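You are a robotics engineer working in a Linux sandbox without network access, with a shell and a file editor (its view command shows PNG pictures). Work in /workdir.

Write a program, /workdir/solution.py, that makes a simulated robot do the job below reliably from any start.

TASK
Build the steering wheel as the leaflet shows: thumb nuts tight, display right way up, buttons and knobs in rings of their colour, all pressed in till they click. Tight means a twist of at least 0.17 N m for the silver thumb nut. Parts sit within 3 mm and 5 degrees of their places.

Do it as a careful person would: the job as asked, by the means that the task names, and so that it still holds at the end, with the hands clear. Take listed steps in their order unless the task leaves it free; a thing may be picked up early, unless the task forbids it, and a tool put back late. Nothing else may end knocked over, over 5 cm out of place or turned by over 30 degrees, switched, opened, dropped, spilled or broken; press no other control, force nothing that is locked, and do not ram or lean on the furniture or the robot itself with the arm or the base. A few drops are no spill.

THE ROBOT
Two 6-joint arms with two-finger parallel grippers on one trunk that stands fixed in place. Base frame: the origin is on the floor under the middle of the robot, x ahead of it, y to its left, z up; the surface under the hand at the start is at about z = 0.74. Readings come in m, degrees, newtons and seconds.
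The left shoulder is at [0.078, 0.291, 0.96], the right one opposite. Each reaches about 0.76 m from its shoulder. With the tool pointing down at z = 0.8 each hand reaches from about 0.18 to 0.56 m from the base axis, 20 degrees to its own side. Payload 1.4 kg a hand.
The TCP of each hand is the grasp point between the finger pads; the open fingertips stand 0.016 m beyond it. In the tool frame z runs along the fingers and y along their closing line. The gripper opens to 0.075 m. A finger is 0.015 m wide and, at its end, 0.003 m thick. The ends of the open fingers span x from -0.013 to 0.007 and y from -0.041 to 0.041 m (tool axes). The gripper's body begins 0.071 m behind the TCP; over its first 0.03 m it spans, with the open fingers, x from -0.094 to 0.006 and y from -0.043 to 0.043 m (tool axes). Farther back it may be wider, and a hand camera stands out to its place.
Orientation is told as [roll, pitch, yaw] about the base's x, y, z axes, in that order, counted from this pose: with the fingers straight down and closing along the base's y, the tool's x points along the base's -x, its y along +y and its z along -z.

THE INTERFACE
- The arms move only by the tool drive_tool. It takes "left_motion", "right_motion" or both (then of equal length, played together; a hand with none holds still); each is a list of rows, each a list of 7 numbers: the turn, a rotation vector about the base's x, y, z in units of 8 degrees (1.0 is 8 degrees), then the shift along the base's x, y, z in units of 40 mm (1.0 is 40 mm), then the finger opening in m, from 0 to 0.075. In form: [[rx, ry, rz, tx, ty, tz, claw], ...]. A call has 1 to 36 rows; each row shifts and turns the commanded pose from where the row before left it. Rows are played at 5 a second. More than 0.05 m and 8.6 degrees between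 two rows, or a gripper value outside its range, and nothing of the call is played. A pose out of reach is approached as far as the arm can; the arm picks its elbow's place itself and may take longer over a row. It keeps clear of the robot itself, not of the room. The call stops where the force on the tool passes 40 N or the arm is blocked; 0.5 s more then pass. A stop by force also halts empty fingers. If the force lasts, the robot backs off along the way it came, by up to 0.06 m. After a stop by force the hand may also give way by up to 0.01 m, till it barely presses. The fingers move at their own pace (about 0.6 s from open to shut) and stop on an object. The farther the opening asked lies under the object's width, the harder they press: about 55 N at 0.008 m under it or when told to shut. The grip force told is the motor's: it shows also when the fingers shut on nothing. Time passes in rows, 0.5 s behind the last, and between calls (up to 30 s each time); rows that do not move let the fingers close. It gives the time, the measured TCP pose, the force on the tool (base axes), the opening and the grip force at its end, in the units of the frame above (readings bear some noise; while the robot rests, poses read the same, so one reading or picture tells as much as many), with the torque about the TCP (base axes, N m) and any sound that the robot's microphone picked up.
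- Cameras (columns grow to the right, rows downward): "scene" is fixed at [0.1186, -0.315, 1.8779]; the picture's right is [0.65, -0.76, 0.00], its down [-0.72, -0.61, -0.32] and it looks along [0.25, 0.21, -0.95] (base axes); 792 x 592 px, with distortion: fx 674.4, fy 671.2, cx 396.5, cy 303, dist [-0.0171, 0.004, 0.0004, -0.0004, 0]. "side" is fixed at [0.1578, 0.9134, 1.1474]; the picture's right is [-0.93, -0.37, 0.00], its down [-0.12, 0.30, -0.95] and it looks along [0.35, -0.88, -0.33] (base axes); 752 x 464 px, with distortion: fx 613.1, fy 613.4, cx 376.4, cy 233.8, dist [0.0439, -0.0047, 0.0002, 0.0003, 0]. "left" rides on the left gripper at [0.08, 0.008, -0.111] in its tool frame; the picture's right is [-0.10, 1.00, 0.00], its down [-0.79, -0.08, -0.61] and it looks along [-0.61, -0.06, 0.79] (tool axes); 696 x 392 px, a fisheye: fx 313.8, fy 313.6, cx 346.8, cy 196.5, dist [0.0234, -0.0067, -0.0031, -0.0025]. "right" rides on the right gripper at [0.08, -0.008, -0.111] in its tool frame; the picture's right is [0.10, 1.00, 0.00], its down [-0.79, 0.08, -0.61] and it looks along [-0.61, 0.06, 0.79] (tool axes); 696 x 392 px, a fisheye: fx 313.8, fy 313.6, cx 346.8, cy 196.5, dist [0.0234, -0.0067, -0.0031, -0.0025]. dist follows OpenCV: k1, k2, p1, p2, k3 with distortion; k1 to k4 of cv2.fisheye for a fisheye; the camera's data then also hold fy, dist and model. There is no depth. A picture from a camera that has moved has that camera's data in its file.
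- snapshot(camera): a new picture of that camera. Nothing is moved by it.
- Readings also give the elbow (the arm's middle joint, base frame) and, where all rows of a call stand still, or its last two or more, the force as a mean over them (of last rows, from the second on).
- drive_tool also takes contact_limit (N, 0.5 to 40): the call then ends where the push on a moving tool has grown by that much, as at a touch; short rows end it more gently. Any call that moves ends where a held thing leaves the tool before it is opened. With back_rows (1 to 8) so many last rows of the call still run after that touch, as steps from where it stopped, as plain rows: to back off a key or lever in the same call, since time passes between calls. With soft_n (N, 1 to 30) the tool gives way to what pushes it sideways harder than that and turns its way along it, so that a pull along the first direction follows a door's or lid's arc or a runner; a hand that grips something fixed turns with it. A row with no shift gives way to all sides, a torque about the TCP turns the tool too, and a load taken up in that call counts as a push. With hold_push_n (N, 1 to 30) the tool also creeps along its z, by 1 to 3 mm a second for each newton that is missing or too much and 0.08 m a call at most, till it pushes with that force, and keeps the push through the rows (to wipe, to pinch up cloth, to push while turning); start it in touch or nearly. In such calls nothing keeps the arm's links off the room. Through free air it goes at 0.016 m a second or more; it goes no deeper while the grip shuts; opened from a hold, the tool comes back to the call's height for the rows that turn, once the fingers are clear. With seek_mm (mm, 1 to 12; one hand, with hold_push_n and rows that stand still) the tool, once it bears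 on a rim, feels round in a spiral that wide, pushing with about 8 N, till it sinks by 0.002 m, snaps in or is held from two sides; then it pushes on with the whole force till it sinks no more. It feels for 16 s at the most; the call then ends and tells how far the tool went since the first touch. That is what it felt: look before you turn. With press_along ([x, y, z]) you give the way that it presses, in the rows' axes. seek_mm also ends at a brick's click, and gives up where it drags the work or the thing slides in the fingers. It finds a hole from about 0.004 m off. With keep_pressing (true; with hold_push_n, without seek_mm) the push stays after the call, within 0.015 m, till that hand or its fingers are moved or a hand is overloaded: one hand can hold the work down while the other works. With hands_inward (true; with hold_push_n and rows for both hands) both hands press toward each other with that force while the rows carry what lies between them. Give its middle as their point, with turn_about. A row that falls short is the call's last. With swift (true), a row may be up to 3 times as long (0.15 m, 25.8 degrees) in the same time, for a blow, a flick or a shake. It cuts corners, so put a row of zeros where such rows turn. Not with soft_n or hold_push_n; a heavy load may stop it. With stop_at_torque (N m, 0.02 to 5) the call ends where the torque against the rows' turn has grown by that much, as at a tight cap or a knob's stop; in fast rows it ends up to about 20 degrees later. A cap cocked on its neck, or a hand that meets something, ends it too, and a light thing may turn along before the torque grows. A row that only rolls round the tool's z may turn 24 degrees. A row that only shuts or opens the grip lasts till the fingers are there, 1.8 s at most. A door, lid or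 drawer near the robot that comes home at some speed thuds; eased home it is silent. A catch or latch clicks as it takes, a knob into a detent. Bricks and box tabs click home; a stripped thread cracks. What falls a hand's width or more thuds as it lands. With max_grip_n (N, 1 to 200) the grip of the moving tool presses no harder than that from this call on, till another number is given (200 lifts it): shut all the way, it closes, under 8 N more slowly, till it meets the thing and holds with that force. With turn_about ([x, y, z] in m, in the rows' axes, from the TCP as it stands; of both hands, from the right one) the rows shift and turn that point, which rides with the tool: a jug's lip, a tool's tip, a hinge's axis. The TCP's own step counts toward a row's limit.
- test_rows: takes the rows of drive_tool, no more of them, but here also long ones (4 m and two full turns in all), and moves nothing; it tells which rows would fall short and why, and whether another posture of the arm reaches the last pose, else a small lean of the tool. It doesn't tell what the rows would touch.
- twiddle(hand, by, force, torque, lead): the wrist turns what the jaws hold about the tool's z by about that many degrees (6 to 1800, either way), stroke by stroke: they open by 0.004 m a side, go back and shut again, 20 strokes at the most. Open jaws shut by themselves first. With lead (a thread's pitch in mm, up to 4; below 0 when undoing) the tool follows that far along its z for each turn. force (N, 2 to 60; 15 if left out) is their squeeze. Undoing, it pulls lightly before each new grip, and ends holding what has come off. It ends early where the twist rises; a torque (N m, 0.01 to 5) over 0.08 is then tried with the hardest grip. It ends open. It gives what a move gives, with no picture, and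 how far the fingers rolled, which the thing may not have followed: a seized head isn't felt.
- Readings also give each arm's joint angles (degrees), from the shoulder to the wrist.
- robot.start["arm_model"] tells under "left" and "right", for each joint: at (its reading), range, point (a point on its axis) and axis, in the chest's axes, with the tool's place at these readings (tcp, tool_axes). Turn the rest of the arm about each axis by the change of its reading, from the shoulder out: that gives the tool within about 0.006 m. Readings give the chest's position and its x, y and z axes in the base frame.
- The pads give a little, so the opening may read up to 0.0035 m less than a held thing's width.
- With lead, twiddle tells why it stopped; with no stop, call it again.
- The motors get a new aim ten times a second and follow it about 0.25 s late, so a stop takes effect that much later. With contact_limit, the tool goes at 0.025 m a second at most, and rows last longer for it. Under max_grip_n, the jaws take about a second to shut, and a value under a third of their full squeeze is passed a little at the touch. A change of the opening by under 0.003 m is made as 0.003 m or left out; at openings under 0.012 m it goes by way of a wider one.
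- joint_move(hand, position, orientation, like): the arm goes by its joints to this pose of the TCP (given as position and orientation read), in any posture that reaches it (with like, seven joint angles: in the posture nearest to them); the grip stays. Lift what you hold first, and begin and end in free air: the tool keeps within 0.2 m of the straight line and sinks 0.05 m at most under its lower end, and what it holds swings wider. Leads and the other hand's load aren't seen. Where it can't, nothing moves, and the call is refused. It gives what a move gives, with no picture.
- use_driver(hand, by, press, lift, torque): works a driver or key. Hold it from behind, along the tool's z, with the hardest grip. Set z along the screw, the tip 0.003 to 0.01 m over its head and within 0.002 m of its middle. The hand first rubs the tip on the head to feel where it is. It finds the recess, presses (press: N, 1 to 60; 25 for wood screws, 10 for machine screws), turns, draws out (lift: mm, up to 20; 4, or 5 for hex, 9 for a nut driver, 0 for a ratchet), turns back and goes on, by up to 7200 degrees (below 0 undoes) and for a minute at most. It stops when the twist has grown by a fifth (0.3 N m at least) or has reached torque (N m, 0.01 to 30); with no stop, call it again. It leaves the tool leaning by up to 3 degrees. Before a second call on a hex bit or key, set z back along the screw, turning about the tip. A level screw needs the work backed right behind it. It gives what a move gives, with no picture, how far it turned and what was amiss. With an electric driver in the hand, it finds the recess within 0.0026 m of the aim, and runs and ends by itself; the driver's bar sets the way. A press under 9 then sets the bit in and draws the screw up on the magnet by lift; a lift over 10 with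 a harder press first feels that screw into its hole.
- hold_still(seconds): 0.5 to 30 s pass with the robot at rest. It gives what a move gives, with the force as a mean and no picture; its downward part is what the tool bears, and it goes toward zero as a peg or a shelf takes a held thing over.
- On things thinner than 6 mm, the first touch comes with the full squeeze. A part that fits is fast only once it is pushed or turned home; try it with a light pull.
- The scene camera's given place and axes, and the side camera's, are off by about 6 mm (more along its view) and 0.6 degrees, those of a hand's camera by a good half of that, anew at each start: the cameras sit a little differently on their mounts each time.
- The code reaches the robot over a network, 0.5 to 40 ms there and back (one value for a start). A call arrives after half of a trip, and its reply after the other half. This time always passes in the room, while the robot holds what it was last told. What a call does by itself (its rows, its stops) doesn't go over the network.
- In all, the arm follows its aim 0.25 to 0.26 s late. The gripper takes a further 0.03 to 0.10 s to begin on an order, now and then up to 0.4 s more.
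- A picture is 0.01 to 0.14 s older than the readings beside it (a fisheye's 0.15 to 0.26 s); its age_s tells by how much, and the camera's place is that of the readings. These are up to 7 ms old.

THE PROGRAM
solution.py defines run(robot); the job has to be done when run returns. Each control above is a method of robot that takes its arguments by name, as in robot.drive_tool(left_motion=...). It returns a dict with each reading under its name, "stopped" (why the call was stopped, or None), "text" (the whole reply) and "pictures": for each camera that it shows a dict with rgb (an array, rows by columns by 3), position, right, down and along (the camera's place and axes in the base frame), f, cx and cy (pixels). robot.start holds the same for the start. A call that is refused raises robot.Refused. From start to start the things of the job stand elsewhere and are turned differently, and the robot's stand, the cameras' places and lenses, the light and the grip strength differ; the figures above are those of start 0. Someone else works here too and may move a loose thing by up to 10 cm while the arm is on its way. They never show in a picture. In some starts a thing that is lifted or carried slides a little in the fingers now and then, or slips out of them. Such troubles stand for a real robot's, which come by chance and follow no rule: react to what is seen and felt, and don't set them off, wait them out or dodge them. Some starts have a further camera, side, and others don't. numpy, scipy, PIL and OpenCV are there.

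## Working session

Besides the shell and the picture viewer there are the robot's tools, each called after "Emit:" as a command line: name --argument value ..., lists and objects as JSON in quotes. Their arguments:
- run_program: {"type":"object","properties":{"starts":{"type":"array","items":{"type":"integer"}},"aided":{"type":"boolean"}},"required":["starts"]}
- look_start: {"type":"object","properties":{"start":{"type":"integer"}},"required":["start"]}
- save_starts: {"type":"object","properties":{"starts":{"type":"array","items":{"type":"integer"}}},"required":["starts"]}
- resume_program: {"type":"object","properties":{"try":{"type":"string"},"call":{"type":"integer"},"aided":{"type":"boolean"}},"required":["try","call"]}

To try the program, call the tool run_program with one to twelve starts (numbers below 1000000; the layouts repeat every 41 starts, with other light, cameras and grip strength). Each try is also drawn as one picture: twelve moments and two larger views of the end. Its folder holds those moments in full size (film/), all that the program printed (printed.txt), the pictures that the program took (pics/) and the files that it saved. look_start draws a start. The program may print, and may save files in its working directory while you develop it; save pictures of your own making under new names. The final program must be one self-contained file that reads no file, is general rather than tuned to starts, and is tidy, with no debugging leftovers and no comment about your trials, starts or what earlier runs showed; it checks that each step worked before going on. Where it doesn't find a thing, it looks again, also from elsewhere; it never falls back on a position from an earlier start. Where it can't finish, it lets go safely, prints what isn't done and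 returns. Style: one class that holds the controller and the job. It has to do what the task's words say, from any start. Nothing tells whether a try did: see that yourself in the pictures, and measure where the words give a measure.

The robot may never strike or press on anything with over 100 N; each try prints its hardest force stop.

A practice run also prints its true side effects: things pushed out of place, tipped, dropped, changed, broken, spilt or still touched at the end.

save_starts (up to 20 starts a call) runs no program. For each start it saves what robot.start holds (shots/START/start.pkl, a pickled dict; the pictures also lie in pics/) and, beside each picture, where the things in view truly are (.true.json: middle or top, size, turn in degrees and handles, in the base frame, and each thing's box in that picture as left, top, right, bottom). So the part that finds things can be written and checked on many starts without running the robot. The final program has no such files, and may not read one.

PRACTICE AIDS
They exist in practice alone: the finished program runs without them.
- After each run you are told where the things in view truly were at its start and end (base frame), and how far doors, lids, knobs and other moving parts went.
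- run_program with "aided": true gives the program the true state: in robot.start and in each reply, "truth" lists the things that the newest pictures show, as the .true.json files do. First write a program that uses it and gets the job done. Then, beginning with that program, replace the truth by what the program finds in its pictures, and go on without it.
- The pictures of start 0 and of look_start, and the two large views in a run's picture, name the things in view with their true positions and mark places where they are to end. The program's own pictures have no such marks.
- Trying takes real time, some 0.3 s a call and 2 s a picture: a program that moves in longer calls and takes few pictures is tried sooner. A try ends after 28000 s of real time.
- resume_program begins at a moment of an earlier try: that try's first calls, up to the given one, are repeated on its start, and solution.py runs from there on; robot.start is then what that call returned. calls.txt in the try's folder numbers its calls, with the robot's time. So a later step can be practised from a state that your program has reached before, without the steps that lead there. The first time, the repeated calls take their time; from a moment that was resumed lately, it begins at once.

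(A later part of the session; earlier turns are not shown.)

```bash
cd /workdir; wc -l src/*.py; cat src/p7_core.py
```

```text
    77 src/p1_geom.py
    87 src/p2_prims.py
   178 src/p3_vision.py
   175 src/p4_arm.py
   375 src/p5_parts.py
   169 src/p6_find.py
   430 src/p7_core.py
   314 src/p8_job.py
   457 src/p9_steps.py
  2262 total


# ---------------------------------------------------------------- the controller and the job

PLAY, PLAY_MEMORY, BACKLASH = math.radians(0.35), math.radians(60), math.radians(0.12)
DETOUR = 0.7
TOUR = ((-51, 0.27, -40), (-45, 0.36, 0), (-35, 0.58, 0), (0, 0.55, 0), (30, 0.4, 0), (-8, 0.38, 0), (10, 0.19, 70))  # angle, reach, yaw


def spread_of(*deviations):
    """A pose's covariance from three deviations in mm and three in degrees."""
    return np.diag(np.r_[np.array(deviations[:3]) * MM, np.radians(deviations[3:])] ** 2)


OFFSETS, STAND = np.diag(np.radians([0.5, 0.5, 0.5, 4, 1.7, 2]) ** 2), spread_of(2.5, 2.5, 2.5, 0, 0, 0)
FIT_NOISE = spread_of(0.25, 0.25, 0.25, 0.12, 0.12, 0.12)
SLIDE = spread_of(4, 0.7, 4, 2, 9, 3)


def lever(point, origin):
    """Turns a step about origin into the same step about point."""
    matrix = np.eye(6)
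    matrix[:3, 3:] = np.cross(np.eye(3), point - origin).T
    return matrix


def upright(T):
    U, _, V = np.linalg.svd(T[:3, :3])
    return pose(T[:3, 3], U @ V)


def eased(length):
    """The shares of a way of this length after each row; no row goes farther than 1, and the first and last go less."""
    count = 1
    while True:
        speeds = np.minimum(np.minimum(np.arange(1, count + 1) / 2.0, np.arange(count, 0, -1) / 4.0), 1.0)
        if speeds.sum() >= length:
            return np.cumsum(speeds) / speeds.sum()
        count += 1


def row_length(step):
    return max(np.linalg.norm(step[:3]) / 0.04, math.degrees(np.linalg.norm(step[3:])) / 8, 1e-6)


class Trouble(Exception):
    """A step did not come off."""


class WheelBuilder:
    """Keeps one Kalman filter over the arms' errors, the cameras' mounts and the things' poses, and does the job."""

    def __init__(self, robot):
        self.robot, self.reading = robot, robot.start
        self.fixtures, self.parts = make_fixtures(), make_parts()
        self.things = {item["name"]: item for item in self.fixtures + self.parts}
        self.known, self.seated, self.done, self.efforts, self.blocks = set(), {}, [], [], []
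        self.parked, self.calibrated, self.brought, self.clicked, self.overturned, self.misfits = (set() for _ in range(6))
        self.bare = np.zeros(GRID.shape[:2], bool)
        self.failed_holds, self.tried_places = ({name: [] for name in self.things} for _ in range(2))
        self.false_places = []
        self.held, self.random = None, np.random.default_rng(0)
        self.opening = {hand: min(max(self.reading[hand + "_grip_width"], 0.0), WIDE_OPEN) for hand in HANDS}
        self.value, self.carrier, self.slot, self.spread = {}, {}, {}, np.zeros((0, 0))
        self.told_mount, self.angles, self.aim = {}, {}, {}
        for hand in HANDS:
            told = told_tool(self.reading, hand)
            self.angles[hand], self.aim[hand] = arm_angles(hand, told), told
            self.told_mount[hand] = inverse(told) @ upright(told_camera(self.reading["pictures"][hand]))
            self.believe(hand + " offset", np.radians([0, 0, 0.6, 0, 0, 0]), OFFSETS)
            self.believe(hand + " stand", np.r_[-1.5 * MM * UP, 0, 0, 0], STAND)
            self.believe(hand + " play", np.zeros(6), np.eye(6) * PLAY ** 2)
            self.believe(hand + " camera", self.told_mount[hand], spread_of(3.5, 2.5, 4, 0.3, 0.3, 0.3), hand)
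            self.believe(hand + " fingers", np.eye(4), spread_of(0.1, 0.1, 0.1, 0.05, 0.05, 0.05), hand)

    # ------------------------------------------------------------ what is believed

    def believe(self, name, value, spread, carrier=None, anchor=None):
        """Starts afresh on six unknowns: joint errors, or a pose in the room or in the carrier's tool frame.
        A pose with an anchor is known against that one."""
        if name not in self.slot:
            self.slot[name] = slice(len(self.spread), len(self.spread) + 6)
            self.spread = np.pad(self.spread, (0, 6))
        rows = self.sensitivity(anchor, value[:3, 3]) if anchor else np.zeros((6, len(self.spread)))
        slot, shared = self.slot[name], rows @ self.spread
        self.spread[slot, :], self.spread[:, slot] = shared, shared.T
        self.spread[slot, slot] = shared @ rows.T + spread
        self.value[name], self.carrier[name] = value, carrier

    def loosen(self, name, spread):
        self.spread[self.slot[name], self.slot[name]] += spread

    def joint_error(self, hand):
        return self.value[hand + " offset"] + self.value[hand + " play"]

    def stand(self, hand):
        """How far an arm is shifted: its joints' offsets turn the tool, but leave it in place amid its reach."""
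        read, true = arm_pose(hand, MIDDLE_ANGLES + np.outer((0, 1), self.value[hand + " offset"]))[0][:, :3, 3]
        return self.value[hand + " stand"][:3] + read - true

    def true_arm(self, hand, angles):
        return arm_pose(hand, angles + self.joint_error(hand), self.stand(hand))

    def read_angles(self, hand, poses):
        """What the joints read when the tool truly is at these poses."""
        return arm_angles(hand, poses, self.stand(hand)) - self.joint_error(hand)

    def tool(self, hand):
        return self.true_arm(hand, self.angles[hand])[0]

    def base(self):
        """The thing that the seats are measured from."""
        return "wheel plate" if "wheel plate" in self.seated else "jig"

    def seat_of(self, part):
        return self.value[self.base()] @ inverse(self.things[self.base()].get("seat", np.eye(4))) @ part["seat"]

    def where(self, name):
        if name in self.seated:
            return self.seat_of(self.things[name])
        carrier = self.carrier[name]
        return self.value[name] if carrier is None else self.tool(carrier) @ self.value[name]

    def resting(self, part):
        """Where a part is, also a nut that only looks the right way up; a round part that lies is taken to have its x downward."""
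        T = self.where(part["name"]) @ (NUT_OVERTURNED if part["name"] in self.overturned else np.eye(4))
        return T @ spin("z", heading(-T[2, :2]) * lies(part, T))

    def centre(self, item):
        return carry(self.where(item["name"]), middle_of(item))

    def sensitivity(self, name, point):
        """How all the unknowns move a point that rides on this pose."""
        rows, carrier = np.zeros((6, len(self.spread))), self.carrier[name]
        frame = np.eye(3)
        if carrier is not None:
            tool, axes = self.true_arm(carrier, self.angles[carrier])
            middle, middle_axes = self.true_arm(carrier, MIDDLE_ANGLES)
            rows[:, self.slot[carrier + " offset"]] = rows[:, self.slot[carrier + " play"]] = joint_effects(axes, point)
            rows[:3, self.slot[carrier + " offset"]] -= joint_effects(middle_axes, middle[:3, 3])[:3]
            rows[:3, self.slot[carrier + " stand"]] = np.eye(3, 6)
            frame = tool[:3, :3]
        rows[:, self.slot[name]] = lever(point, self.where(name)[:3, 3]) @ np.kron(np.eye(2), frame)
        return rows

    def take_reading(self, reply):
        self.reading, heard = reply, str(reply.get("heard"))
        for hand in HANDS:
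            self.follow(hand, told_tool(reply, hand))
        if "pop" in heard:
            self.clicked -= self.under_the_fingers()
        elif "snap" in heard or "click" in heard:
            self.clicked |= self.under_the_fingers()

    def under_the_fingers(self):
        """The part that a sound came from: a snap is one going home, and a pop one coming loose again."""
        pads = np.array([carry(self.tool(hand), PAD) for hand in HANDS])
        gaps = {part["name"]: np.linalg.norm(carry(self.seat_of(part), corners_of(part["shape"]))[:, None] - pads, axis=2).min()
                for part in self.parts if part["kind"] in CLICKING and part["name"] in self.brought}
        return {name for name, gap in gaps.items() if gap == min(gaps.values()) < 0.04}

    def follow(self, hand, told):
        """The arm is now read at this pose; the farther it went, the less is known of the play in its joints."""
        angles = arm_angles(hand, told)
        moved = np.maximum(abs(angles - self.angles[hand]) - math.radians(0.1), 0.0)
        kept, slot = math.exp(-np.linalg.norm(moved) / PLAY_MEMORY), self.slot[hand + " play"]
        self.value[hand + " play"] = self.value[hand + " play"] * kept
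        self.spread[slot, :] *= kept
        self.spread[:, slot] *= kept
        self.loosen(hand + " play", np.diag((1 - kept ** 2) * PLAY ** 2 + np.minimum(moved, BACKLASH) ** 2))
        self.angles[hand] = angles

    # ------------------------------------------------------------ measuring in pictures

    def settle(self, seconds):
        self.take_reading(self.robot.hold_still(seconds=seconds))

    def snap(self, camera):
        if camera in HANDS and self.angles[camera][2] < math.radians(-35):
            self.settle(0.7)
        picture = self.robot.snapshot(camera=camera)["pictures"][camera]
        if camera in HANDS:
            self.follow(camera, upright(told_camera(picture)) @ inverse(self.told_mount[camera]))
        elif camera + " camera" not in self.value:
            self.believe(camera + " camera", upright(told_camera(picture)), spread_of(7, 7, 10, 0.6, 0.6, 0.6))
        return {**make_view(picture, self.where(camera + " camera"), self.own_solids(camera)), "name": camera}

    def own_solids(self, camera):
        """The parts of the robot that may stand in a camera's way."""
        solids = list(SHELF)
        for hand in HANDS:
            tool, axes = self.true_arm(hand, self.angles[hand])
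            solids += moved_shape(tool, gripper_solids(self.reading[hand + "_grip_width"]))
            if hand != camera:
                solids += link_solids(axes) + moved_shape(tool, [prism(rectangle(-94, 103, -45, 45), -190, -90)])
        return solids

    def things_screens(self, but=None):
        return [planes for name in sorted(self.known - {but}) for planes in screens_of(self.things[name]["shape"], self.where(name))]

    def screens(self, view, but=None):
        """The planes of the solids that may hide a thing from a view's camera."""
        own = [] if but == view["name"] + " fingers" else self.own_solids(view["name"])
        return [body["planes"] for body in own] + self.things_screens(but)

    def relation(self, view, name):
        """How the unknowns move a thing against a view's camera, and the covariance of that."""
        point = self.where(name)[:3, 3]
        rows = self.sensitivity(name, point) - self.sensitivity(view["name"] + " camera", point)
        return rows, rows @ self.spread @ rows.T + spread_of(0.05, 0.05, 0.05, 0.02, 0.02, 0.02)

    def measure(self, view, name, shape=None, tries=0):
        """Fits a thing's edges to a view within what is known of it, beginning there and at so many random poses around."""
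        T, view["camera"] = self.where(name), self.where(view["name"] + " camera")
        (rows, doubt), screens = self.relation(view, name), self.screens(view, name)
        distance = np.linalg.norm(T[:3, 3] - view["camera"][:3, 3])
        reach = int(np.clip(2.5 * math.sqrt(np.trace(doubt[:3, :3])) * view["picture"]["f"] / distance, 5, 26))
        starts = [nudge(T, step) for step in [np.zeros(6), *self.random.multivariate_normal(np.zeros(6), doubt, tries)]]
        fits = [fit_shape(view, shape or self.things[name]["shape"], T, doubt, screens, reach, start) for start in starts]
        most = max(fit["count"] for fit in fits)
        for fit in fits:
            step, whole = step_between(T, fit["pose"]), min(fit["count"] / (0.85 * most), 1.0) if fit["count"] >= 20 else 0.0
            fit.update(rows=rows, doubt=doubt, step=step, merit=fit["share"] * whole - 0.004 * step @ np.linalg.solve(doubt, step))
        return max(fits, key=lambda fit: fit["merit"])

    def accept(self, fit):
        """Lets a fit correct all that is believed."""
        rows, doubt, information = fit["rows"], fit["doubt"], fit["information"]
        tempered = np.linalg.solve(np.eye(6) + information @ FIT_NOISE, information)
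        surprise = np.linalg.solve(np.eye(6) + information @ FIT_NOISE, (inverse(doubt) + information) @ fit["step"])
        damping, gain = inverse(np.eye(6) + tempered @ doubt), self.spread @ rows.T
        change = gain @ damping @ surprise
        self.spread = self.spread - gain @ damping @ tempered @ gain.T
        self.spread = (self.spread + self.spread.T) / 2
        for name, slot in self.slot.items():
            value = self.value[name]
            self.value[name] = value + change[slot] if value.ndim == 1 else nudge(value, change[slot])

    def observe(self, view, name, slack=np.zeros((6, 6)), least=0.45, shape=None):
        """Measures a thing and, if enough of its edges are found, believes the result. It may have moved by the slack."""
        fit = self.measure(view, name, shape)
        if fit["merit"] < 0.85 and fit["count"]:
            self.loosen(name, slack)
            wider = self.measure(view, name, shape, 12)
            small = name in self.things and is_round(self.things[name]) and self.carrier[name]
            if wider["merit"] > max(fit["merit"] + (0.2 if small else 0.08), least):
                fit = wider
            else:
                self.loosen(name, -slack)
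        if fit["merit"] > least:
            self.accept(fit)
        return fit["merit"] > least

    def see(self, hand, name):
        """Measures a thing with a hand's camera; if it does not show, once more when the arm has come to rest."""
        if self.observe(self.snap(hand), name):
            return True
        self.settle(1.0)
        self.loosen(hand + " play", np.eye(6) * PLAY ** 2)
        return self.observe(self.snap(hand), name, least=0.6)

    # ------------------------------------------------------------ finding things

    def tops(self):
        names = [name for name in self.things if name in self.known and (name in self.seated or "seat" not in self.things[name])]
        return [(self.where(name), self.things[name]["top"]) for name in names if "top" in self.things[name]]

    def sockets(self, item):
        """Where a part may stand in holes: on a board, or at its seat once it has been brought there."""
        return [self.where(board["name"]) @ T for board in self.fixtures if board["name"] in self.known
                for kind, T in board.get("sockets", ()) if kind == item.get("kind")] + (
            [self.seat_of(item) @ shift(z=item["proud"] / 2)] if item["name"] in self.brought else [])

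    def candidates(self, view, item, near=None):
        """The poses that a thing may have in a view, each with a score for its colours and its edges."""
        view["camera"] = self.where(view["name"] + " camera")
        screens, found = self.screens(view, item["name"]), []
        blind = screens_of(self.things["leaflet"]["shape"], self.where("leaflet")) if "leaflet" in self.known else ()
        tops = self.tops() if "seat" in item else ()
        for look, sockets in [(item, self.sockets(item))] + ([(item["back"], ())] if "back" in item else []):
            for option in sightings(view, look, tops, sockets, near, blind):
                rivals = sum(other["rest"] == option["rest"] and other["item"] is look for other in found)
                if (len(found) < 10 or rivals < 3) and not is_hidden(option, screens):
                    fit = fit_shape(view, item["shape"], option["pose"], spread_of(3, 3, 0.1, 0.1, 0.1, 4), screens, 10 if near else 6)
                    edges = 0.5 + 0.5 * min(fit["share"], 1.0)
                    if is_long(item):
                        edges *= edges * (1 + 0.35 * pins_shown(view, item, fit["pose"]))
                    found.append({**option, **fit, "score": option["paint"] * edges})
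        return found

    def credit(self, sighting):
        """A sighting's score, less if it is partly covered, and less where things were seen before that were not there."""
        view, item = sighting["view"], sighting["item"]
        shown = seen_at(view, view["open"], carry(sighting["pose"], item["halo"])).mean() if "core" in item else 1.0
        misses = sum(np.linalg.norm(centre_of(sighting) - place) < 0.035 for place in self.false_places)
        return sighting["score"] * (0.4 + 0.6 * shown) * 0.7 ** misses

    def spot(self, view, items, earlier):
        """Looks for these things in a view, the large ones first, and believes the best of these sightings and the earlier ones."""
        self.known -= {item["name"] for item in items}
        chosen = {}
        for _, group in itertools.groupby(items, lambda item: (item.get("kind") is None, item.get("kind") == "plate")):
            options, taken = [], []
            for item in group:
                kept = [{**earlier[item["name"]], "pose": self.where(item["name"])}] if item["name"] in earlier else []
                if not kept or kept[0]["credit"] < item["clear"]:
                    options += [{**option, "credit": self.credit(option)} for option in self.candidates(view, item) if option["score"] > 0.4]
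                options += kept
            for option in sorted(options, key=lambda option: -option["credit"]):
                name, apart = option["item"]["name"], all(np.linalg.norm(centre_of(option) - place) > 0.028 for place in taken)
                if name not in chosen and apart and not is_hidden(option, self.things_screens()):
                    if option["view"] is view:
                        self.note(view, option)
                    self.known.add(name)
                    chosen[name] = option
                    taken.append(centre_of(option))
        return chosen

    def forget(self, part, place):
        """The part is not at this place, where it was seen."""
        self.known.discard(part["name"])
        self.false_places.append(place)

    def note(self, view, sighting):
        name, tilt = sighting["item"]["name"], 9 if lies(sighting["item"], sighting["pose"]) else 0.2
        if sighting["item"].get("kind") == "nut" and name in self.value and sighting["pose"][:3, 2] @ self.where(name)[:3, 2] < -0.7:
            self.overturned ^= {name}
        self.believe(name, sighting["pose"], spread_of(25, 25, 0.4, tilt, tilt, 9))
        self.known.add(name)
        rows, doubt = self.relation(view, name)
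        firm = sighting["information"] + inverse(spread_of(3, 3, 3, 30, 30, 30))
        self.accept({"rows": rows, "doubt": doubt, "information": firm, "step": np.zeros(6)})

    def look_at(self, hand, target, yaw=0.0, pitch=10.0, distance=0.2):
        """A view of a point from the hand's camera, taken as nearly from this way and distance as the arm can."""
        yaws, pitches, distances = combinations(range(-120, 121, 15), range(-20, 61, 10), distance * np.array([1, 1.2, 1.5, 2]))
        leans = tool_pose((0, 0, 0), heading(target - shoulder_of(hand)) + yaws, pitches)
        cameras = leans @ self.value[hand + " camera"]
        poses = pose(target - unit(cameras[:, :3, 2] - 0.25 * cameras[:, :3, 1]) * distances[:, None] - cameras[:, :3, 3]) @ leans
        ease = self.ease(hand, shift(z=-0.02) @ poses, WIDE_OPEN, self.obstacles())
        eyes, solids = (poses @ self.value[hand + " camera"])[:, :3, 3], self.things_screens()
        covered = sum(hidden(target, eyes, planes, margin) for planes in solids for margin in (0.0, 0.02))
        covered += 3 * is_behind_shelf(eyes, target)
        cost = 3.0 * covered + ((yaws - yaw) / 40) ** 2 + ((pitches - pitch) / 35) ** 2 + ((distances - distance) / 0.08) ** 2
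        cost += 100 * np.maximum(0.5 - ease, 0)
        self.opening[hand] = WIDE_OPEN
        if ease[cost.argmin()] > 0:
            self.travel(hand, poses[cost.argmin()])
        return self.snap(hand)

    def take_turn(self, hand):
        """Makes room for this hand and, the first time, learns its errors from several views of the work."""
        self.park(other(hand))
        if hand not in self.calibrated and "jig" in self.known:
            for yaw, pitch, distance in ((0, 0, 0.3), (45, 20, 0.24), (80, -10, 0.28), (0, 35, 0.22), (-45, 20, 0.24), (-80, -10, 0.26)):
                view = self.look_at(hand, carry(self.where("jig"), (0, -0.025, 0.03)), yaw, pitch, distance)
                self.observe(view, hand + " fingers", least=0.3, shape=finger_edges(self.reading[hand + "_grip_width"]))
                if self.observe(view, self.base()):
                    self.calibrated.add(hand)

    def distrust(self, hand):
        """Has this hand learn its errors anew."""
        self.calibrated.discard(hand)
        self.loosen(hand + " offset", 0.2 * OFFSETS)
        self.loosen(hand + " stand", STAND)

    def views_of_the_bench(self):
        """Views that show the whole bench between them: from above with the arms aside, then from the hands."""
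        for hand in HANDS:
            self.park(hand)
        yield self.snap("scene")
        for hand, (angle, reach, yaw) in itertools.product(HANDS, TOUR):
            self.take_turn(hand)
            target = shoulder_of(hand) * (1, 1, 0) + carry(spin("z", angle * side_of(hand)), (reach, 0, TABLE))
            yield self.look_at(hand, target, yaw * side_of(hand), 0, 0.33)
            if angle == 0:
                yield self.snap("scene")

    def search(self, items):
        """Looks all over the bench until each of these things has shown clearly."""
        self.known -= {item["name"] for item in items}
        best = {}
        for view in self.views_of_the_bench():
            best = self.spot(view, items, best)
            if view["name"] == "scene":
                bench = (seen_at(view, colours_of(view)["bench"], GRID) > 0.5).astype(np.uint8)
                self.bare |= cv2.morphologyEx(bench, cv2.MORPH_CLOSE, np.ones((25, 25))) > 0
            if all(item["name"] in best and best[item["name"]]["credit"] >= item["clear"] for item in items):
                return

    def keep_track(self, view, item):
        """Measures a thing that parts stand in; a loose board that does not show where it was may have been moved."""
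        if not self.observe(view, item["name"], least=0.6) and "sockets" in item:
            T = self.where(item["name"])
            options = [option for option in self.candidates(view, item, (T[:3, 3], 0.1)) if option["pose"][:3, 0] @ T[:3, 0] > 0.5]
            best = max(options, key=lambda option: option["score"], default=None)
            if best and best["score"] > item["clear"] and best["share"] > 0.7:
                self.note(view, best)

    def inspect(self, hand, part):
        """Looks closely at a part until two views agree on it, and at what is around it."""
        name, target = part["name"], self.centre(part)
        distance = 0.19 + np.linalg.norm(corners_of(part["shape"]), axis=1).max()
        polls = [[{"pose": self.where(name), "score": 0.15}]]
        self.known.discard(name)

        def votes(option):
            return [max((other["score"] for other in poll if alike(part, other["pose"], option["pose"])), default=0.0) for poll in polls]

        for yaw in (40, -40, 0, 80):
            view = self.look_at(hand, target, yaw, 10, distance)
            for item in self.fixtures[1:3] + [self.things[self.base()]]:
                if item["name"] in self.known and np.linalg.norm(self.centre(item) - target) < 0.2:
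                    self.keep_track(view, item)
            polls.append([option for option in self.candidates(view, part, (target, 0.13)) if option["share"] >= 0.45 * (part["kind"] in CLICKING)])
            best = max(polls[-1], key=lambda option: sum(votes(option)) + option["score"] / 10, default={"score": 0.0})
            if best["score"] > 0.4:
                if not (name in self.known and alike(part, best["pose"], self.where(name)) and self.observe(view, name)):
                    self.note(view, best)
                target = self.centre(part)
                if sum(vote > 0.4 for vote in votes(best)) > 1:
                    break
        if name not in self.known:
            self.forget(part, target)
            raise Trouble(f"the {name} is not where it was")
        if self.failed_holds[name] and not is_round(part):
            self.observe(view, name, spread_of(3, 3, 4, 12, 12, 5), least=0.7)
        for item in self.parts:
            if item["name"] in self.known - {name, *self.seated} and np.linalg.norm(self.centre(item) - target) < 0.07:
                self.observe(view, item["name"], least=0.6)
```

```bash
cd /workdir; cat src/p5_parts.py
```

```text
# ---------------------------------------------------------------- the things of the job
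# The jig's frame has its origin on the table under the hub, x to the right and y away from the robot.
# A part's frame has its origin on the face that comes to rest, with z up.

TABLE = 0.74
STUDS = ((27, 10), (-27, 10), (0, -26))
STUD_TIP = 82
DARK = np.array([-0.7, -0.7, -0.7])
SILVER = ((0.8, 0.8, 1.2), (-7, 0, 7))
WOOD = (5, 0, -5)
RINGS = {"white": (-62, 36), "blue": (62, 36), "yellow": (-65, 72), "orange": (65, 72), "red": (-98, 62),
         "green": (98, 62), "purple": (-54, -36), "gold": (54, -36)}
KNOBS = ("purple", "gold")
BUTTONS = tuple(colour for colour in RINGS if colour not in KNOBS)
CLICKING = ("button", "knob", "display", "grip")
RING_CONTRAST = {"red": (2, 0, 0), "yellow": (0.9, 0.9, 0), "white": (0.5, 0.5, 0.5), "green": (0, 2, 0),
                 "orange": (1.4, 0, 0), "blue": (0, 0, 2), "purple": (1, 0, 1.5), "gold": (0.9, 0.9, 0)}
CAP_CONTRAST = {"red": (2, -2, 0), "yellow": (0.7, 0.7, -1.4), "white": SILVER, "green": (-2, 2, 0),
                "orange": (1.3, 0, -1.3), "blue": (-1, 0, 1), "purple": (0, -1.5, 1.5), "gold": (0.7, 0.7, -1.4)}
ANY_TURN = tuple(range(0, 360, 15))
NUT_OVERTURNED = shift(z=12.5 * MM) @ spin("y", 180)


def holes(centres, radius, z, contrast=(-1, -1, -1)):
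    return [mark(circle(x, y, radius), z, contrast, 0.005) for x, y in centres]


def box_outline(half_x, half_y, radius):
    return rounded(rectangle(radius - half_x, half_x - radius, radius - half_y, half_y - radius), radius)


def turned_body(profile, contrast):
    """A convex body of revolution from pairs of radius and height."""
    return solid(np.concatenate([at_height(circle(0, 0, radius), z) for radius, z in profile]), contrast, 0.005)


def lying(height, axis="y", tilt=0.0, odds=1.0):
    """A way to rest on a level top, and how readily it is believed."""
    return shift(z=height * MM) @ spin(axis, tilt), odds


def holds(places, lows, pitches=np.arange(-28, 57, 4)):
    """Tool poses for these pinches at all pitches, with the fingers' lowest point at each of the heights; the first is the best."""
    index, low, pitch = combinations(range(len(places)), lows, pitches)
    x, y, yaw, width, slant = np.array([(*middle, *more) for middle, *more in places])[index.astype(int)].T
    leans = tool_pose((0, 0, 0), yaw, pitch) @ pose(-PAD)
    return {"poses": shift(x * MM, y * MM, low * MM - lowest(leans, FINGER_TIPS)) @ leans, "widths": width * MM,
            "fault": slant / 50 + np.hypot(x, y) / 400 + (pitch - 8) ** 2 / 4000 + (low != lows[0]), "lying": np.zeros(len(x), bool)}


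def some(ways, chosen):
    return {key: column[chosen] for key, column in ways.items()}


def overhang(ways):
    """How far the fingertips of these holds reach under the part's lower face."""
    return np.maximum(abs(ways["poses"][:, 2, 1]) * ways["widths"] / 2 - lowest(ways["poses"], FINGER_TIPS), 0.0)


def one_way(T, width):
    return {"poses": T[None], "widths": np.array([width])}


def corner_holds(outline, low):
    """Pinches from each corner of a rounded triangle to the side that lies opposite, square to it or at a slant."""
    points, places = along_loop(at_height(outline, 0), 0.5)[0][:, :2], []
    for (corner, facing), slant in itertools.product(zip(STUDS, (-53.1, 53.1, 0)), range(-24, 25, 8)):
        frame = spin("z", facing + slant)[:2, :2]
        across, along = ((points - corner) @ frame).T
        near, far = along[abs(across) < 7].min(), along[abs(across) < 7].max()
        if far - near < 66:
            places += [(corner + frame[:, 1] * (near + far) / 2, facing + slant + flip, far - near, slant ** 2 / 8) for flip in (0, 180)]
    return holds(places, [low])


def round_holds(radius, height, low):
    """Ways to hold a round part that stands, and one that lies with its x downward; the steepest of these can seat it."""
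    yaw, pitch = np.array([(0, pitch) for pitch in range(54, 111, 4)] + [(180, -pitch) for pitch in range(46, 103, 4)]).T
    leans, steep = tool_pose((0, 0, 0), yaw, pitch), (0 < pitch) & (pitch < 78)
    tips, z = carry(leans, FINGER_TIPS), height / 2 * MM - carry(leans, [PAD])[:, 0, 2]
    z = np.where(steep, np.maximum(z, 1.2 * MM - tips[..., 2].min(1)), z)
    on_its_side = {"poses": shift((radius - 1.8) * MM - tips[..., 0].max(1), 0, z) @ leans, "widths": np.full(len(z), 2 * radius * MM),
                   "fault": 0.3 + steep * (pitch - 58) ** 2 / 400, "lying": np.ones(len(z), bool)}
    return joined(holds([((0, 0), yaw, 2 * radius, 0) for yaw in ANY_TURN], [low]), on_its_side)


def long_holds(width):
    return holds([((x, 0), yaw, width, abs(x)) for x in (0, -12, 12) for yaw in (0, 180)], [2.5])


def flat_holds(thickness):
    """Pinches on the top and between the pins of a long part that lies on its side."""
    poses = shift(z=thickness / 2 * MM) @ spin("x", np.array([90, 90, -90, -90])) @ tool_pose((0, 0, 0), np.array([0, 180, 0, 180]), 0) @ pose(-PAD)
    return {"poses": poses, "widths": np.full(4, thickness * MM), "fault": np.zeros(4), "lying": np.ones(4, bool)}


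def leaning_holds(width, height, overlap=4.5):
    """Pinches from the foot of a block's near side to its far upper edge, for a hand that leans to reach far.
    A slight lean does not last, for the fingers turn the block square."""
    roll, yaw, pitch, skew, short = combinations(range(4, 23, 2), (0, 180), (24, 30, 36, 40, 44, 48, 50, 53), (0, 4, 8), (0, 13, 25))
    cos, sin = np.cos(np.radians(roll)), np.sin(np.radians(roll))
    foot = np.minimum((height * cos - width * sin - overlap) / cos, 2.5)
    near, far = np.maximum(foot, 0) * sin - width / 2 * cos, width / 2 * cos + height * sin
    poses = spin("x", roll) @ shift(0, (near + far) / 2 * MM, (width / 2 * sin + foot * cos) * MM) @ touching(tool_pose((0, 0, 0), yaw, pitch))
    ahead = np.sign(poses[:, 0, 2])
    return {"poses": shift(-ahead * short * MM) @ spin("z", skew * ahead) @ poses, "widths": (far - near + skew / 8) * MM,
            "fault": 0.2 + (roll < 8) + (roll / 25) ** 2 + (pitch - 8) ** 2 / 8000 + skew / 100 + (short / 50) ** 2, "lying": np.zeros(len(roll), bool)}


def joined(*tables):
    return {key: np.concatenate([ways[key] for ways in tables]) for key in tables[0]}


def skin_of(item):
    """Points all over a small part; a long one is taken without its pins."""
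    if is_round(item):
        corners = corners_of(item["shape"])
        return np.linspace(corners, corners * (1, 1, 0) + item["core"], 4).reshape(-1, 3)
    corners = item["shape"][0]["points"]
    section = corners[ConvexHull(corners[:, 1:]).vertices] * (0, 1, 1)
    section = np.concatenate([section, along_loop(section, 3 * MM)[0]])
    return np.linspace(*(section + (sign * (corners[:, 0].max() - 3 * MM), 0, 0) for sign in (1, -1)), 45).reshape(-1, 3)


def rough_holds(item, T, floor):
    """Pinches on a part at T from any side and at a slant, as deep as the floor lets them go."""
    long, skin = is_long(item), skin_of(item)
    yaw, pitch, roll, outward = combinations(range(0, 360, 6 if long else 12), (-32, -16, 0, 16, 30, 38, 44, 49), range(-40, 41, 4), range(1 + long))
    poses = inverse(T) @ tool_pose(carry(T, item["core"]), yaw, pitch, roll) @ pose(-PAD)
    line = abs(poses[:, :3, 1])
    along, up = np.degrees(np.arctan2(line[:, [0, 2]].T, [np.hypot(line[:, 1], line[:, 2]), np.hypot(line[:, 1], line[:, 0] * (not long))]))
    poses[:, 0, 3] -= outward * np.sign(poses[:, 0, 2]) * np.maximum(skin[:, 0].max() - (10 + 0.5 * along) * MM, 0.0)
    fault = (pitch - 8) ** 2 / 4000 + roll ** 2 / 1500 + 0.2 * outward
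    fit, overturned = np.maximum(*(joint_room(arm_angles(hand, T @ poses @ shift(z=-0.035))) for hand in HANDS)) > -4, T[2, 2] < -0.75
    if long:
        between_pins = (up > 78) & (along < 10) & (outward == 0) & (0 <= pitch) & (pitch <= 30) & item["holds"]["lying"].any()
        fit &= (along < (30 if floor > TABLE else 54)) & ((up < item["slant"]) | between_pins)
        fault += (along / (18 if floor > TABLE else 45)) ** 2 + 2 * (up / item["slant"]) ** 2 * ~between_pins
        fault += overturned * np.where((outward > 0) & (pitch > 40), (along / 15) ** 2 - pitch / 25, 1.0)
    else:
        fit &= (pitch < -30) | (pitch > 40) | (not overturned)
        fault += np.minimum(up, 90 - up) / 90
    best = np.flatnonzero(fit)[np.argsort(fault[fit])[:3000]]
    poses, fault, leans = poses[best], fault[best], T @ poses[best]
    x, y, z = np.moveaxis(carry(inverse(poses), skin).astype(np.float32), -1, 0)
    lifts = unit(leans[:, 2, :3] * (1, 0, 1))
    across = (unit(poses[:, :3, 1] * (not long, 1, 1)) @ skin.T).astype(np.float32)

    def reaches(values, rise):
        """The extremes of these values among the points that the fingers cover when they have risen by so much."""
        u, w = x - (rise * lifts[:, 0])[:, None], 15.5 * MM - z + (rise * lifts[:, 2])[:, None]
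        covered = (w > np.maximum(0.2 * (4.5 * MM - u), 0)) & (u < 7 * MM) & (u > -4 * MM - 0.87 * w)
        return np.array([np.where(covered, sign * values, -1.0).max(1) for sign in (1, -1)])

    rise = 0.0
    for _ in range(2):
        sides = reaches(y, rise - 1 * MM)
        widths, middles = sides.sum(0), (sides[0] - sides[1]) / 2
        tips = lowest(leans @ shift(y=middles), FINGER_TIPS) - abs(leans[:, 2, 1]) * opening_for(leans, widths) / 2
        rise = np.maximum(floor - 0.5 * MM - tips, 0.0) / np.linalg.norm(leans[:, 2, :3:2], axis=1)
    missed = [(np.array([across.max(1), -across.min(1)]) - reaches(across, rise + margin * MM)).max(0) / MM for margin in (2.0, 5.0)]
    ways = {"poses": poses @ pose(rise[:, None] * lifts) @ shift(y=middles), "widths": widths, "fault": fault + 0.15 * np.minimum(missed[1], 4)}
    return some(ways, (widths < WIDE_OPEN - 0.007) & (missed[0] < 1.5))


def thing(name, shape, paint, around, rests, turns=(0,), **more):
    """A thing's edges, its colours, points just off it, its ways to rest and the turns that leave it the same."""
    return {"name": name, "shape": shape, "paint": paint, "halo": around, "turns": turns,
            "rests": [T for T, _ in rests], "odds": [odds for _, odds in rests], "proud": 0.0, "lay": [0], "clear": 0.68, "shows": 0.5, **more}


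def jig():
    base, hub, label = rectangle(-139.8, 139.8, -85.1, 39.5), circle(0, 0, 37, 48), rectangle(-30.3, 30.3, -82.9, -69.4)
    shape = [wall(base, 0, 7, ((-2.2, 0, 1.2), (-3, 0, 3))), mark(label, 7, (1.6, 0.4, -0.6)), wall(hub, 34, 40, SILVER, 0.012),
             prism(base, 0, 6.8), prism(circle(0, 0, 36.5), 34, 39.8), prism(circle(0, 0, 27), 7, 34)]
    shape += [prism(circle(x, -52.4, 6), 7, 58, ((1.5, 1, 0), (-5, 0, 6))) for x in (-105.4, 105.4)]
    shape += [prism(circle(x, y, 3, 8), 40, STUD_TIP) for x, y in STUDS]
    shape += [prism(circle(x, y, 6.5, 8), 7, 10) for x in (-128, 128) for y in (-74, 28)]
    paint = [patch(base, 7, "grey", 1, 4, [circle(0, 0, 50), label]), patch(hub, 40, "white", 0.6)]
    spikes = np.array([(x, y, STUD_TIP) for x, y in STUDS] + [(x, -52.4, 58) for x in (-105.4, 105.4)]) * MM
    return thing("jig", shape, paint, halo(base, 3, (6, 12, 20)), [lying(0)], top=(base, 7, "grey"), spikes=spikes, clear=0.58)


def board(name, half_x, half_y, height, radius, centres, sockets, covered=()):
    """A wooden board with holes that parts stand in."""
    outline = rectangle(-half_x, half_x, -half_y, half_y)
    shape = [prism(outline, 0, height, WOOD, 0.02)] + holes(centres, radius, height)
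    return thing(name, shape, [patch(outline, height, "wood", 1, 3, covered)], halo(outline, height / 2, (7, 13, 22)),
                 [lying(0)], top=(outline, height, "wood"),
                 sockets=[(kind, shift(x * MM, y * MM, height * MM) @ spin("z", yaw)) for kind, x, y, yaw in sockets])


def rack():
    centres = [(x, 0) for x in range(-120, 121, 48)]
    return board("rack", 140, 20, 18, 6.3, centres, [("button", x, y, 0) for x, y in centres])


def tray():
    centres = [(-95, 20), (-95, -20), (-37, 20), (-37, -20), (35, 32), (85, 32), (30, -32), (90, -32)]
    sockets = [("grip", -95, 0, 90), ("grip", -37, 0, 90), ("display", 60, 32, 0), ("knob", 30, -32, 0), ("knob", 90, -32, 0)]
    return board("tray", 120, 60, 12, 3.8, centres, sockets, [rectangle(15, 105, 5, 60)])


def leaflet():
    sheet, rest = rectangle(-210, 210, 0, 297), lying(3, "x", 60)
    panels = [rectangle(112, 190, 18, 68), rectangle(20, 85, 28, 68), rectangle(-185, -125, 212, 232), rectangle(125, 178, 216, 238)]
    bench, _, _ = patch(rectangle(-210, 210, -30, 0), 1, "bench")
    paint = [patch(panel, 0, "dark") for panel in panels] + [patch(sheet, 0, "paper", 2, 4, panels)]
    return thing("leaflet", [prism(sheet, -4, 0, SILVER, 0.02)], paint + [(carry(inverse(rest[0]), bench), "bench", 2)],
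                 halo(panels[0], 0, 12), [rest], ground="paper", clear=0.44)


def paddle_bar():
    outline = mirrored([(8.8, -37.7), (14.3, -35.3), (34.1, -18.6), (39.2, -15.1), (46.6, -12.8), (76, -10), (78.3, -32.8),
                        (80.9, -34.9), (95.3, -30.4), (97.8, -22.8), (97.9, 24.8), (95.4, 32.7), (81.7, 37), (78.4, 36.3),
                        (76.5, 16.5), (37.4, 22)])
    pieces = (rectangle(-98, -77, -34, 36), rectangle(77, 98, -34, 36), rectangle(-77, 77, -11, 19),
              np.array([(-38, -11), (-10, -37), (10, -37), (38, -11)]))
    shape = [wall(outline, 0, 4, (-0.9, 0, 0.9), 0.012)] + holes(STUDS, 3.45, 4, (1.2, 0, -1.2))
    lobes = [((x, y), yaw, 20, 0) for x in (-87.5, 87.5) for y in (-23, 27) for yaw in (90, -90)]
    return thing("paddle bar", shape + [prism(piece, 0.5, 3.9) for piece in pieces], [patch(outline, 4, "blue")],
                 halo(outline, 2, (4, 8)), [lying(22), lying(0, odds=0.8)], kind="plate", depth=(STUD_TIP - 40) * MM, seat=shift(z=40 * MM),
                 holds=holds(lobes, [-5, 0.7]), lay=[], blocks=rectangle(-62, 62, -31, 31))


def wheel_plate():
    outline = mirrored([(39.4, -61.8), (74.8, -62), (88.6, -63.2), (100.5, -65.7), (110.5, -67.4), (119.8, -63.4), (128, -56.7),
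                        (130.3, -44.9), (130.9, -9.3), (130.2, 28.2), (128.1, 52.1), (121.5, 66.7), (112.2, 80.4),
                        (97.2, 85.7), (78.8, 89.1), (39.4, 89.7)])
    shape, paint = [wall(outline, 0, 4, DARK), prism(outline * 0.98, 0.5, 3.9)], [patch(outline, 4, "rubber", 1, 4)]
    for colour, (x, y) in RINGS.items():
        outer, inner = (14.5, 10.9) if colour in KNOBS else (11.25, 7.4)
        contrast = np.array(RING_CONTRAST[colour])
        shape += [mark(circle(x, y, outer, 32), 4, contrast), mark(circle(x, y, inner, 32), 4, -contrast)]
        paint.append((at_height(circle(x, y, (outer + inner) / 2, 10), 4) * MM, colour, 0.06))
    rims = [((x, -8), yaw, 29.5, 0) for x in (-115, 115) for yaw in (90, -90)]
    return thing("wheel plate", shape, paint, halo(outline, 2, (5, 10, 18)), [lying(22), lying(0, odds=0.8)], top=(outline, 4, "black"),
                 kind="plate", depth=(STUD_TIP - 58) * MM, seat=shift(z=58 * MM), holds=holds(rims, [-5, 0.7]), lay=[],
                 blocks=rectangle(-57, 57, -61, 61), clear=0.57)


def triangle(name, colour, height, seat, low):
    outline = rounded(STUDS, 9.25, 24)
    if colour == "white":
        shape = [mark(outline, height, SILVER, 0.008), prism(outline, 0, height)]
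    else:
        shape = [prism(outline, 0, height, (1.2, -1.2, 0), 0.008)]
    on_edge = [(shift(z=gap * MM) @ spin("x", 90) @ spin("z", yaw), 0.65) for gap, yaw in ((19.3, 180), (24.9, 53.1), (24.9, -53.1))]
    return thing(name, shape + holes(STUDS, 3.35, height), [patch(outline, height, colour, 1, 2, [circle(*stud, 3) for stud in STUDS])],
                 halo(outline, height * 0.7, 6), [lying(0), *on_edge], top=(outline, height, colour), kind="plate",
                 depth=(STUD_TIP - seat) * MM, seat=shift(z=seat * MM), holds=corner_holds(outline, low))


def thumb_nut(number):
    outline = circle(0, 0, 11.22, 24)
    shape = [mark(outline, 12.5, SILVER, 0.005), prism(outline, 0, 12.5)] + holes([(0, 0)], 3.04, 12.5)
    paint = [patch(outline, 12.5, "white", 1, 1.5, [circle(0, 0, 3.5)]), patch(circle(0, 0, 1.6), 12.2, "dark", 0.4, 0)]
    return thing(f"thumb nut {number + 1}", shape, paint, halo(outline, 8, 7), [lying(0), lying(11, "y", 90, 0.75)], ANY_TURN,
                 kind="nut", depth=12 * MM, proud=6 * MM, seat=shift(*np.r_[STUDS[number], 70] * MM), holds=round_holds(11, 12.5, 2.5),
                 core=6.3 * MM * UP, lay=[0, 1], shows=0.8)


def button(colour):
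    shape = [turned_body([(8.88, 0), (8.88, 9.1), (6, 12.55)], CAP_CONTRAST[colour]),
             turned_body([(4.6, -11.9), (5.48, -10.9), (5.48, 0)], (-1, -1, 0))]
    return thing(colour + " button", shape, [(ball(6, 6.5), colour, 1), (ball(3.3, -7.5), "dark", 0.5)], ball(17, 6.5),
                 [lying(9, "y", 90), lying(8.6, "y", 73), lying(12.1, odds=0.85), lying(13.1, "y", 180, 0.8)], ANY_TURN,
                 kind="button", depth=12 * MM, proud=1 * MM, seat=shift(*np.r_[RINGS[colour], 62] * MM), holds=round_holds(9, 9.3, 2),
                 core=4.7 * MM * UP)


def knob(colour):
    shape = [turned_body([(11.1, 0), (11.1, 11.3), (8.6, 14)], CAP_CONTRAST[colour]), prism(circle(0, 0, 4, 8), -8, 0)]
    paint = [patch(circle(0, 0, 11), 7, colour)]
    return thing(colour + " knob", shape, paint, ball(20, 7), [lying(8), lying(11.1, "y", 90, 0.75), lying(8.4, "y", 49, 0.75), lying(14, "y", 180, 0.75)], ANY_TURN,
                 kind="knob", depth=8 * MM, proud=1 * MM, seat=shift(*np.r_[RINGS[colour], 62] * MM), holds=round_holds(11, 11.3, 2.5),
                 core=5.7 * MM * UP, lay=[0, 1])


def display():
    outline, screen = box_outline(41, 21.5, 3), rectangle(-35.3, 35.3, -16.3, 10.9)
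    shape = [prism(outline, 0, 15.5, (-0.7, -0.7, 0), 0.025), mark(screen, 15.5, (0, 1, 0), 0.006)]
    paint = [patch(screen, 15.5, "screen"), patch(outline, 15.5, "dark", 1, 1.2, [screen])]
    item = thing("display", shape + [prism(circle(x, 0, 3, 8), -8, 0) for x in (-25, 25)], paint, halo(outline, 10, 5),
                 [lying(8), lying(7.3, "x", 23, 0.9), lying(7.3, "x", -23, 0.9)],
                 kind="display", depth=8 * MM, proud=1.5 * MM, seat=shift(0, 62 * MM, 62 * MM),
                 holds=joined(long_holds(44), leaning_holds(44, 16)), core=8 * MM * UP, slant=23, pins=25)
    back = thing("display", item["shape"], [patch(outline, 0, "rubber", 1, 3)], item["halo"], [lying(15.5, "x", 180, 0.7)])
    return {**item, "back": {**item, **back, "unseen_on": ("grey", "black")}}


def grip(side):
    corner = 5.7 * unit(np.array([(1, 0, 0), (0, 1, 0), (0, 0, 1), (1, 1, 1), *itertools.permutations((0.87, 0.5, 0))]))
    body = np.concatenate([(corner + (40.7, 8.3, 3.5)) * signs for signs in itertools.product((1, -1), repeat=3)]) + 9.2 * UP
    shape = [solid(body, ((-3.2, 0, 2.5), (1.2, 1.2, 1.2)), 0.008)] + [prism(circle(x, 0, 2.8, 8), -8, 0, DARK, 0.003) for x in (-20, 20)]
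    outline = box_outline(46, 14, 3)
    paint = [patch(outline, 9.2, "rubber", 1, 3), (np.array([(x, 0, z) for x in (-20, 20) for z in (-3.5, -6)]) * MM, "rubber", 0.2)]
    return thing(side + " grip", shape, paint, halo(outline, 9.2, 7),
                 [lying(8), lying(7.6, "x", 42, 0.95), lying(14, "x", 90, 0.95), lying(18.4, "x", 180, 0.85)], (0, 180),
                 kind="grip", depth=8 * MM, proud=1.5 * MM, seat=shift(-116 * MM * side_of(side), -10 * MM, 62 * MM) @ spin("z", 90),
                 holds=joined(long_holds(28), flat_holds(18.4)), core=9.2 * MM * UP, slant=50, pins=20, unseen_on=("grey", "black"), shows=0.8)


def make_fixtures():
    return [jig(), rack(), tray(), leaflet()]


def make_parts():
    """The parts in the leaflet's order, each with its seat on the jig and the ways to hold it."""
    plates = [paddle_bar(), triangle("spacer", "white", 14, 44, 3), wheel_plate(), triangle("clamp plate", "red", 8, 62, 1.2)]
    return (plates + [thumb_nut(number) for number in range(3)] + [button(colour) for colour in BUTTONS]
            + [knob(colour) for colour in KNOBS] + [display()] + [grip(side) for side in HANDS])


def corners_of(shape):
    return np.concatenate([feature["points"] for feature in shape])


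def middle_of(item):
    return item["paint"][0][0].mean(0)


def is_round(item):
    return item["turns"] is ANY_TURN


def is_long(item):
    return "core" in item and not is_round(item)


def facing(item, poses, eye):
    """These poses of a thing; a long part is rolled about its core to face the eye."""
    if not is_long(item):
        return poses
    _, y, z = (np.einsum("ij,ijk->ik", eye - poses[:, :3, 3], poses[:, :3, :3]) - item["core"]).T
    return poses @ pose(item["core"]) @ spin("x", np.degrees(np.arctan2(-y, z))) @ pose(-item["core"])


def lies(item, T):
    """Whether a round part is on its side."""
    return is_round(item) & (abs(T[..., 2, 2]) < 0.75)


def alike(item, A, B):
    """Whether two poses of a thing are much the same."""
    agreement = (A[:3, :3] * (B @ spin("z", item["turns"]))[:, :3, :3]).sum(2)
    return (np.linalg.norm(carry(A, middle_of(item)) - carry(B, middle_of(item))) < 0.018
            and ((agreement[:, 0] > 0.8) & (agreement[:, 2] > 0.975)).any())


def squared(item, T, width):
    """A part's pose T in the tool's frame once the fingers have shut to this width; None if that fits none of its holds."""
    ways = item["holds"]
    misfit = abs(ways["widths"] - 1 * MM - width)
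    if misfit.min() > 2 * MM:
        return None
    if is_round(item):
        T = T @ spin("z", heading(T[1, :2]) - 90)
        T = T @ spin("z", 180 * (T[2, 0] < 0))
    lines = ways["poses"][:, :3, 1] @ T[:3, :3].T
    apart = np.linalg.norm(carry(T @ ways["poses"], [PAD])[:, 0] - PAD, axis=1)
    best = np.argmin(np.arccos(np.clip(lines[:, 1], -1, 1)) + 10 * apart + 0.25 * (misfit / MM) ** 2)
    if is_long(item) and unit(T[1, 1:3]) @ unit(ways["poses"][best, 1:3, 1]) < 0.55:
        return None
    axis = np.cross(lines[best], (0, 1, 0))
    T = pose(PAD, turn(unit(axis) * math.atan2(np.linalg.norm(axis), lines[best, 1]))) @ pose(-PAD) @ T
    return shift(y=-(T @ ways["poses"][best])[1, 3]) @ T


def boxes_of(shape, T):
    """Boxes around the solids of a shape."""
    yaw, faces = heading(T[:3, 1]), [T[:3, 2]] * int(0.1 < T[2, 2] < 0.9999)
    return [box_around(carry(T, feature["points"]), yaw, faces) for feature in shape if feature["kind"] == "solid"]
```

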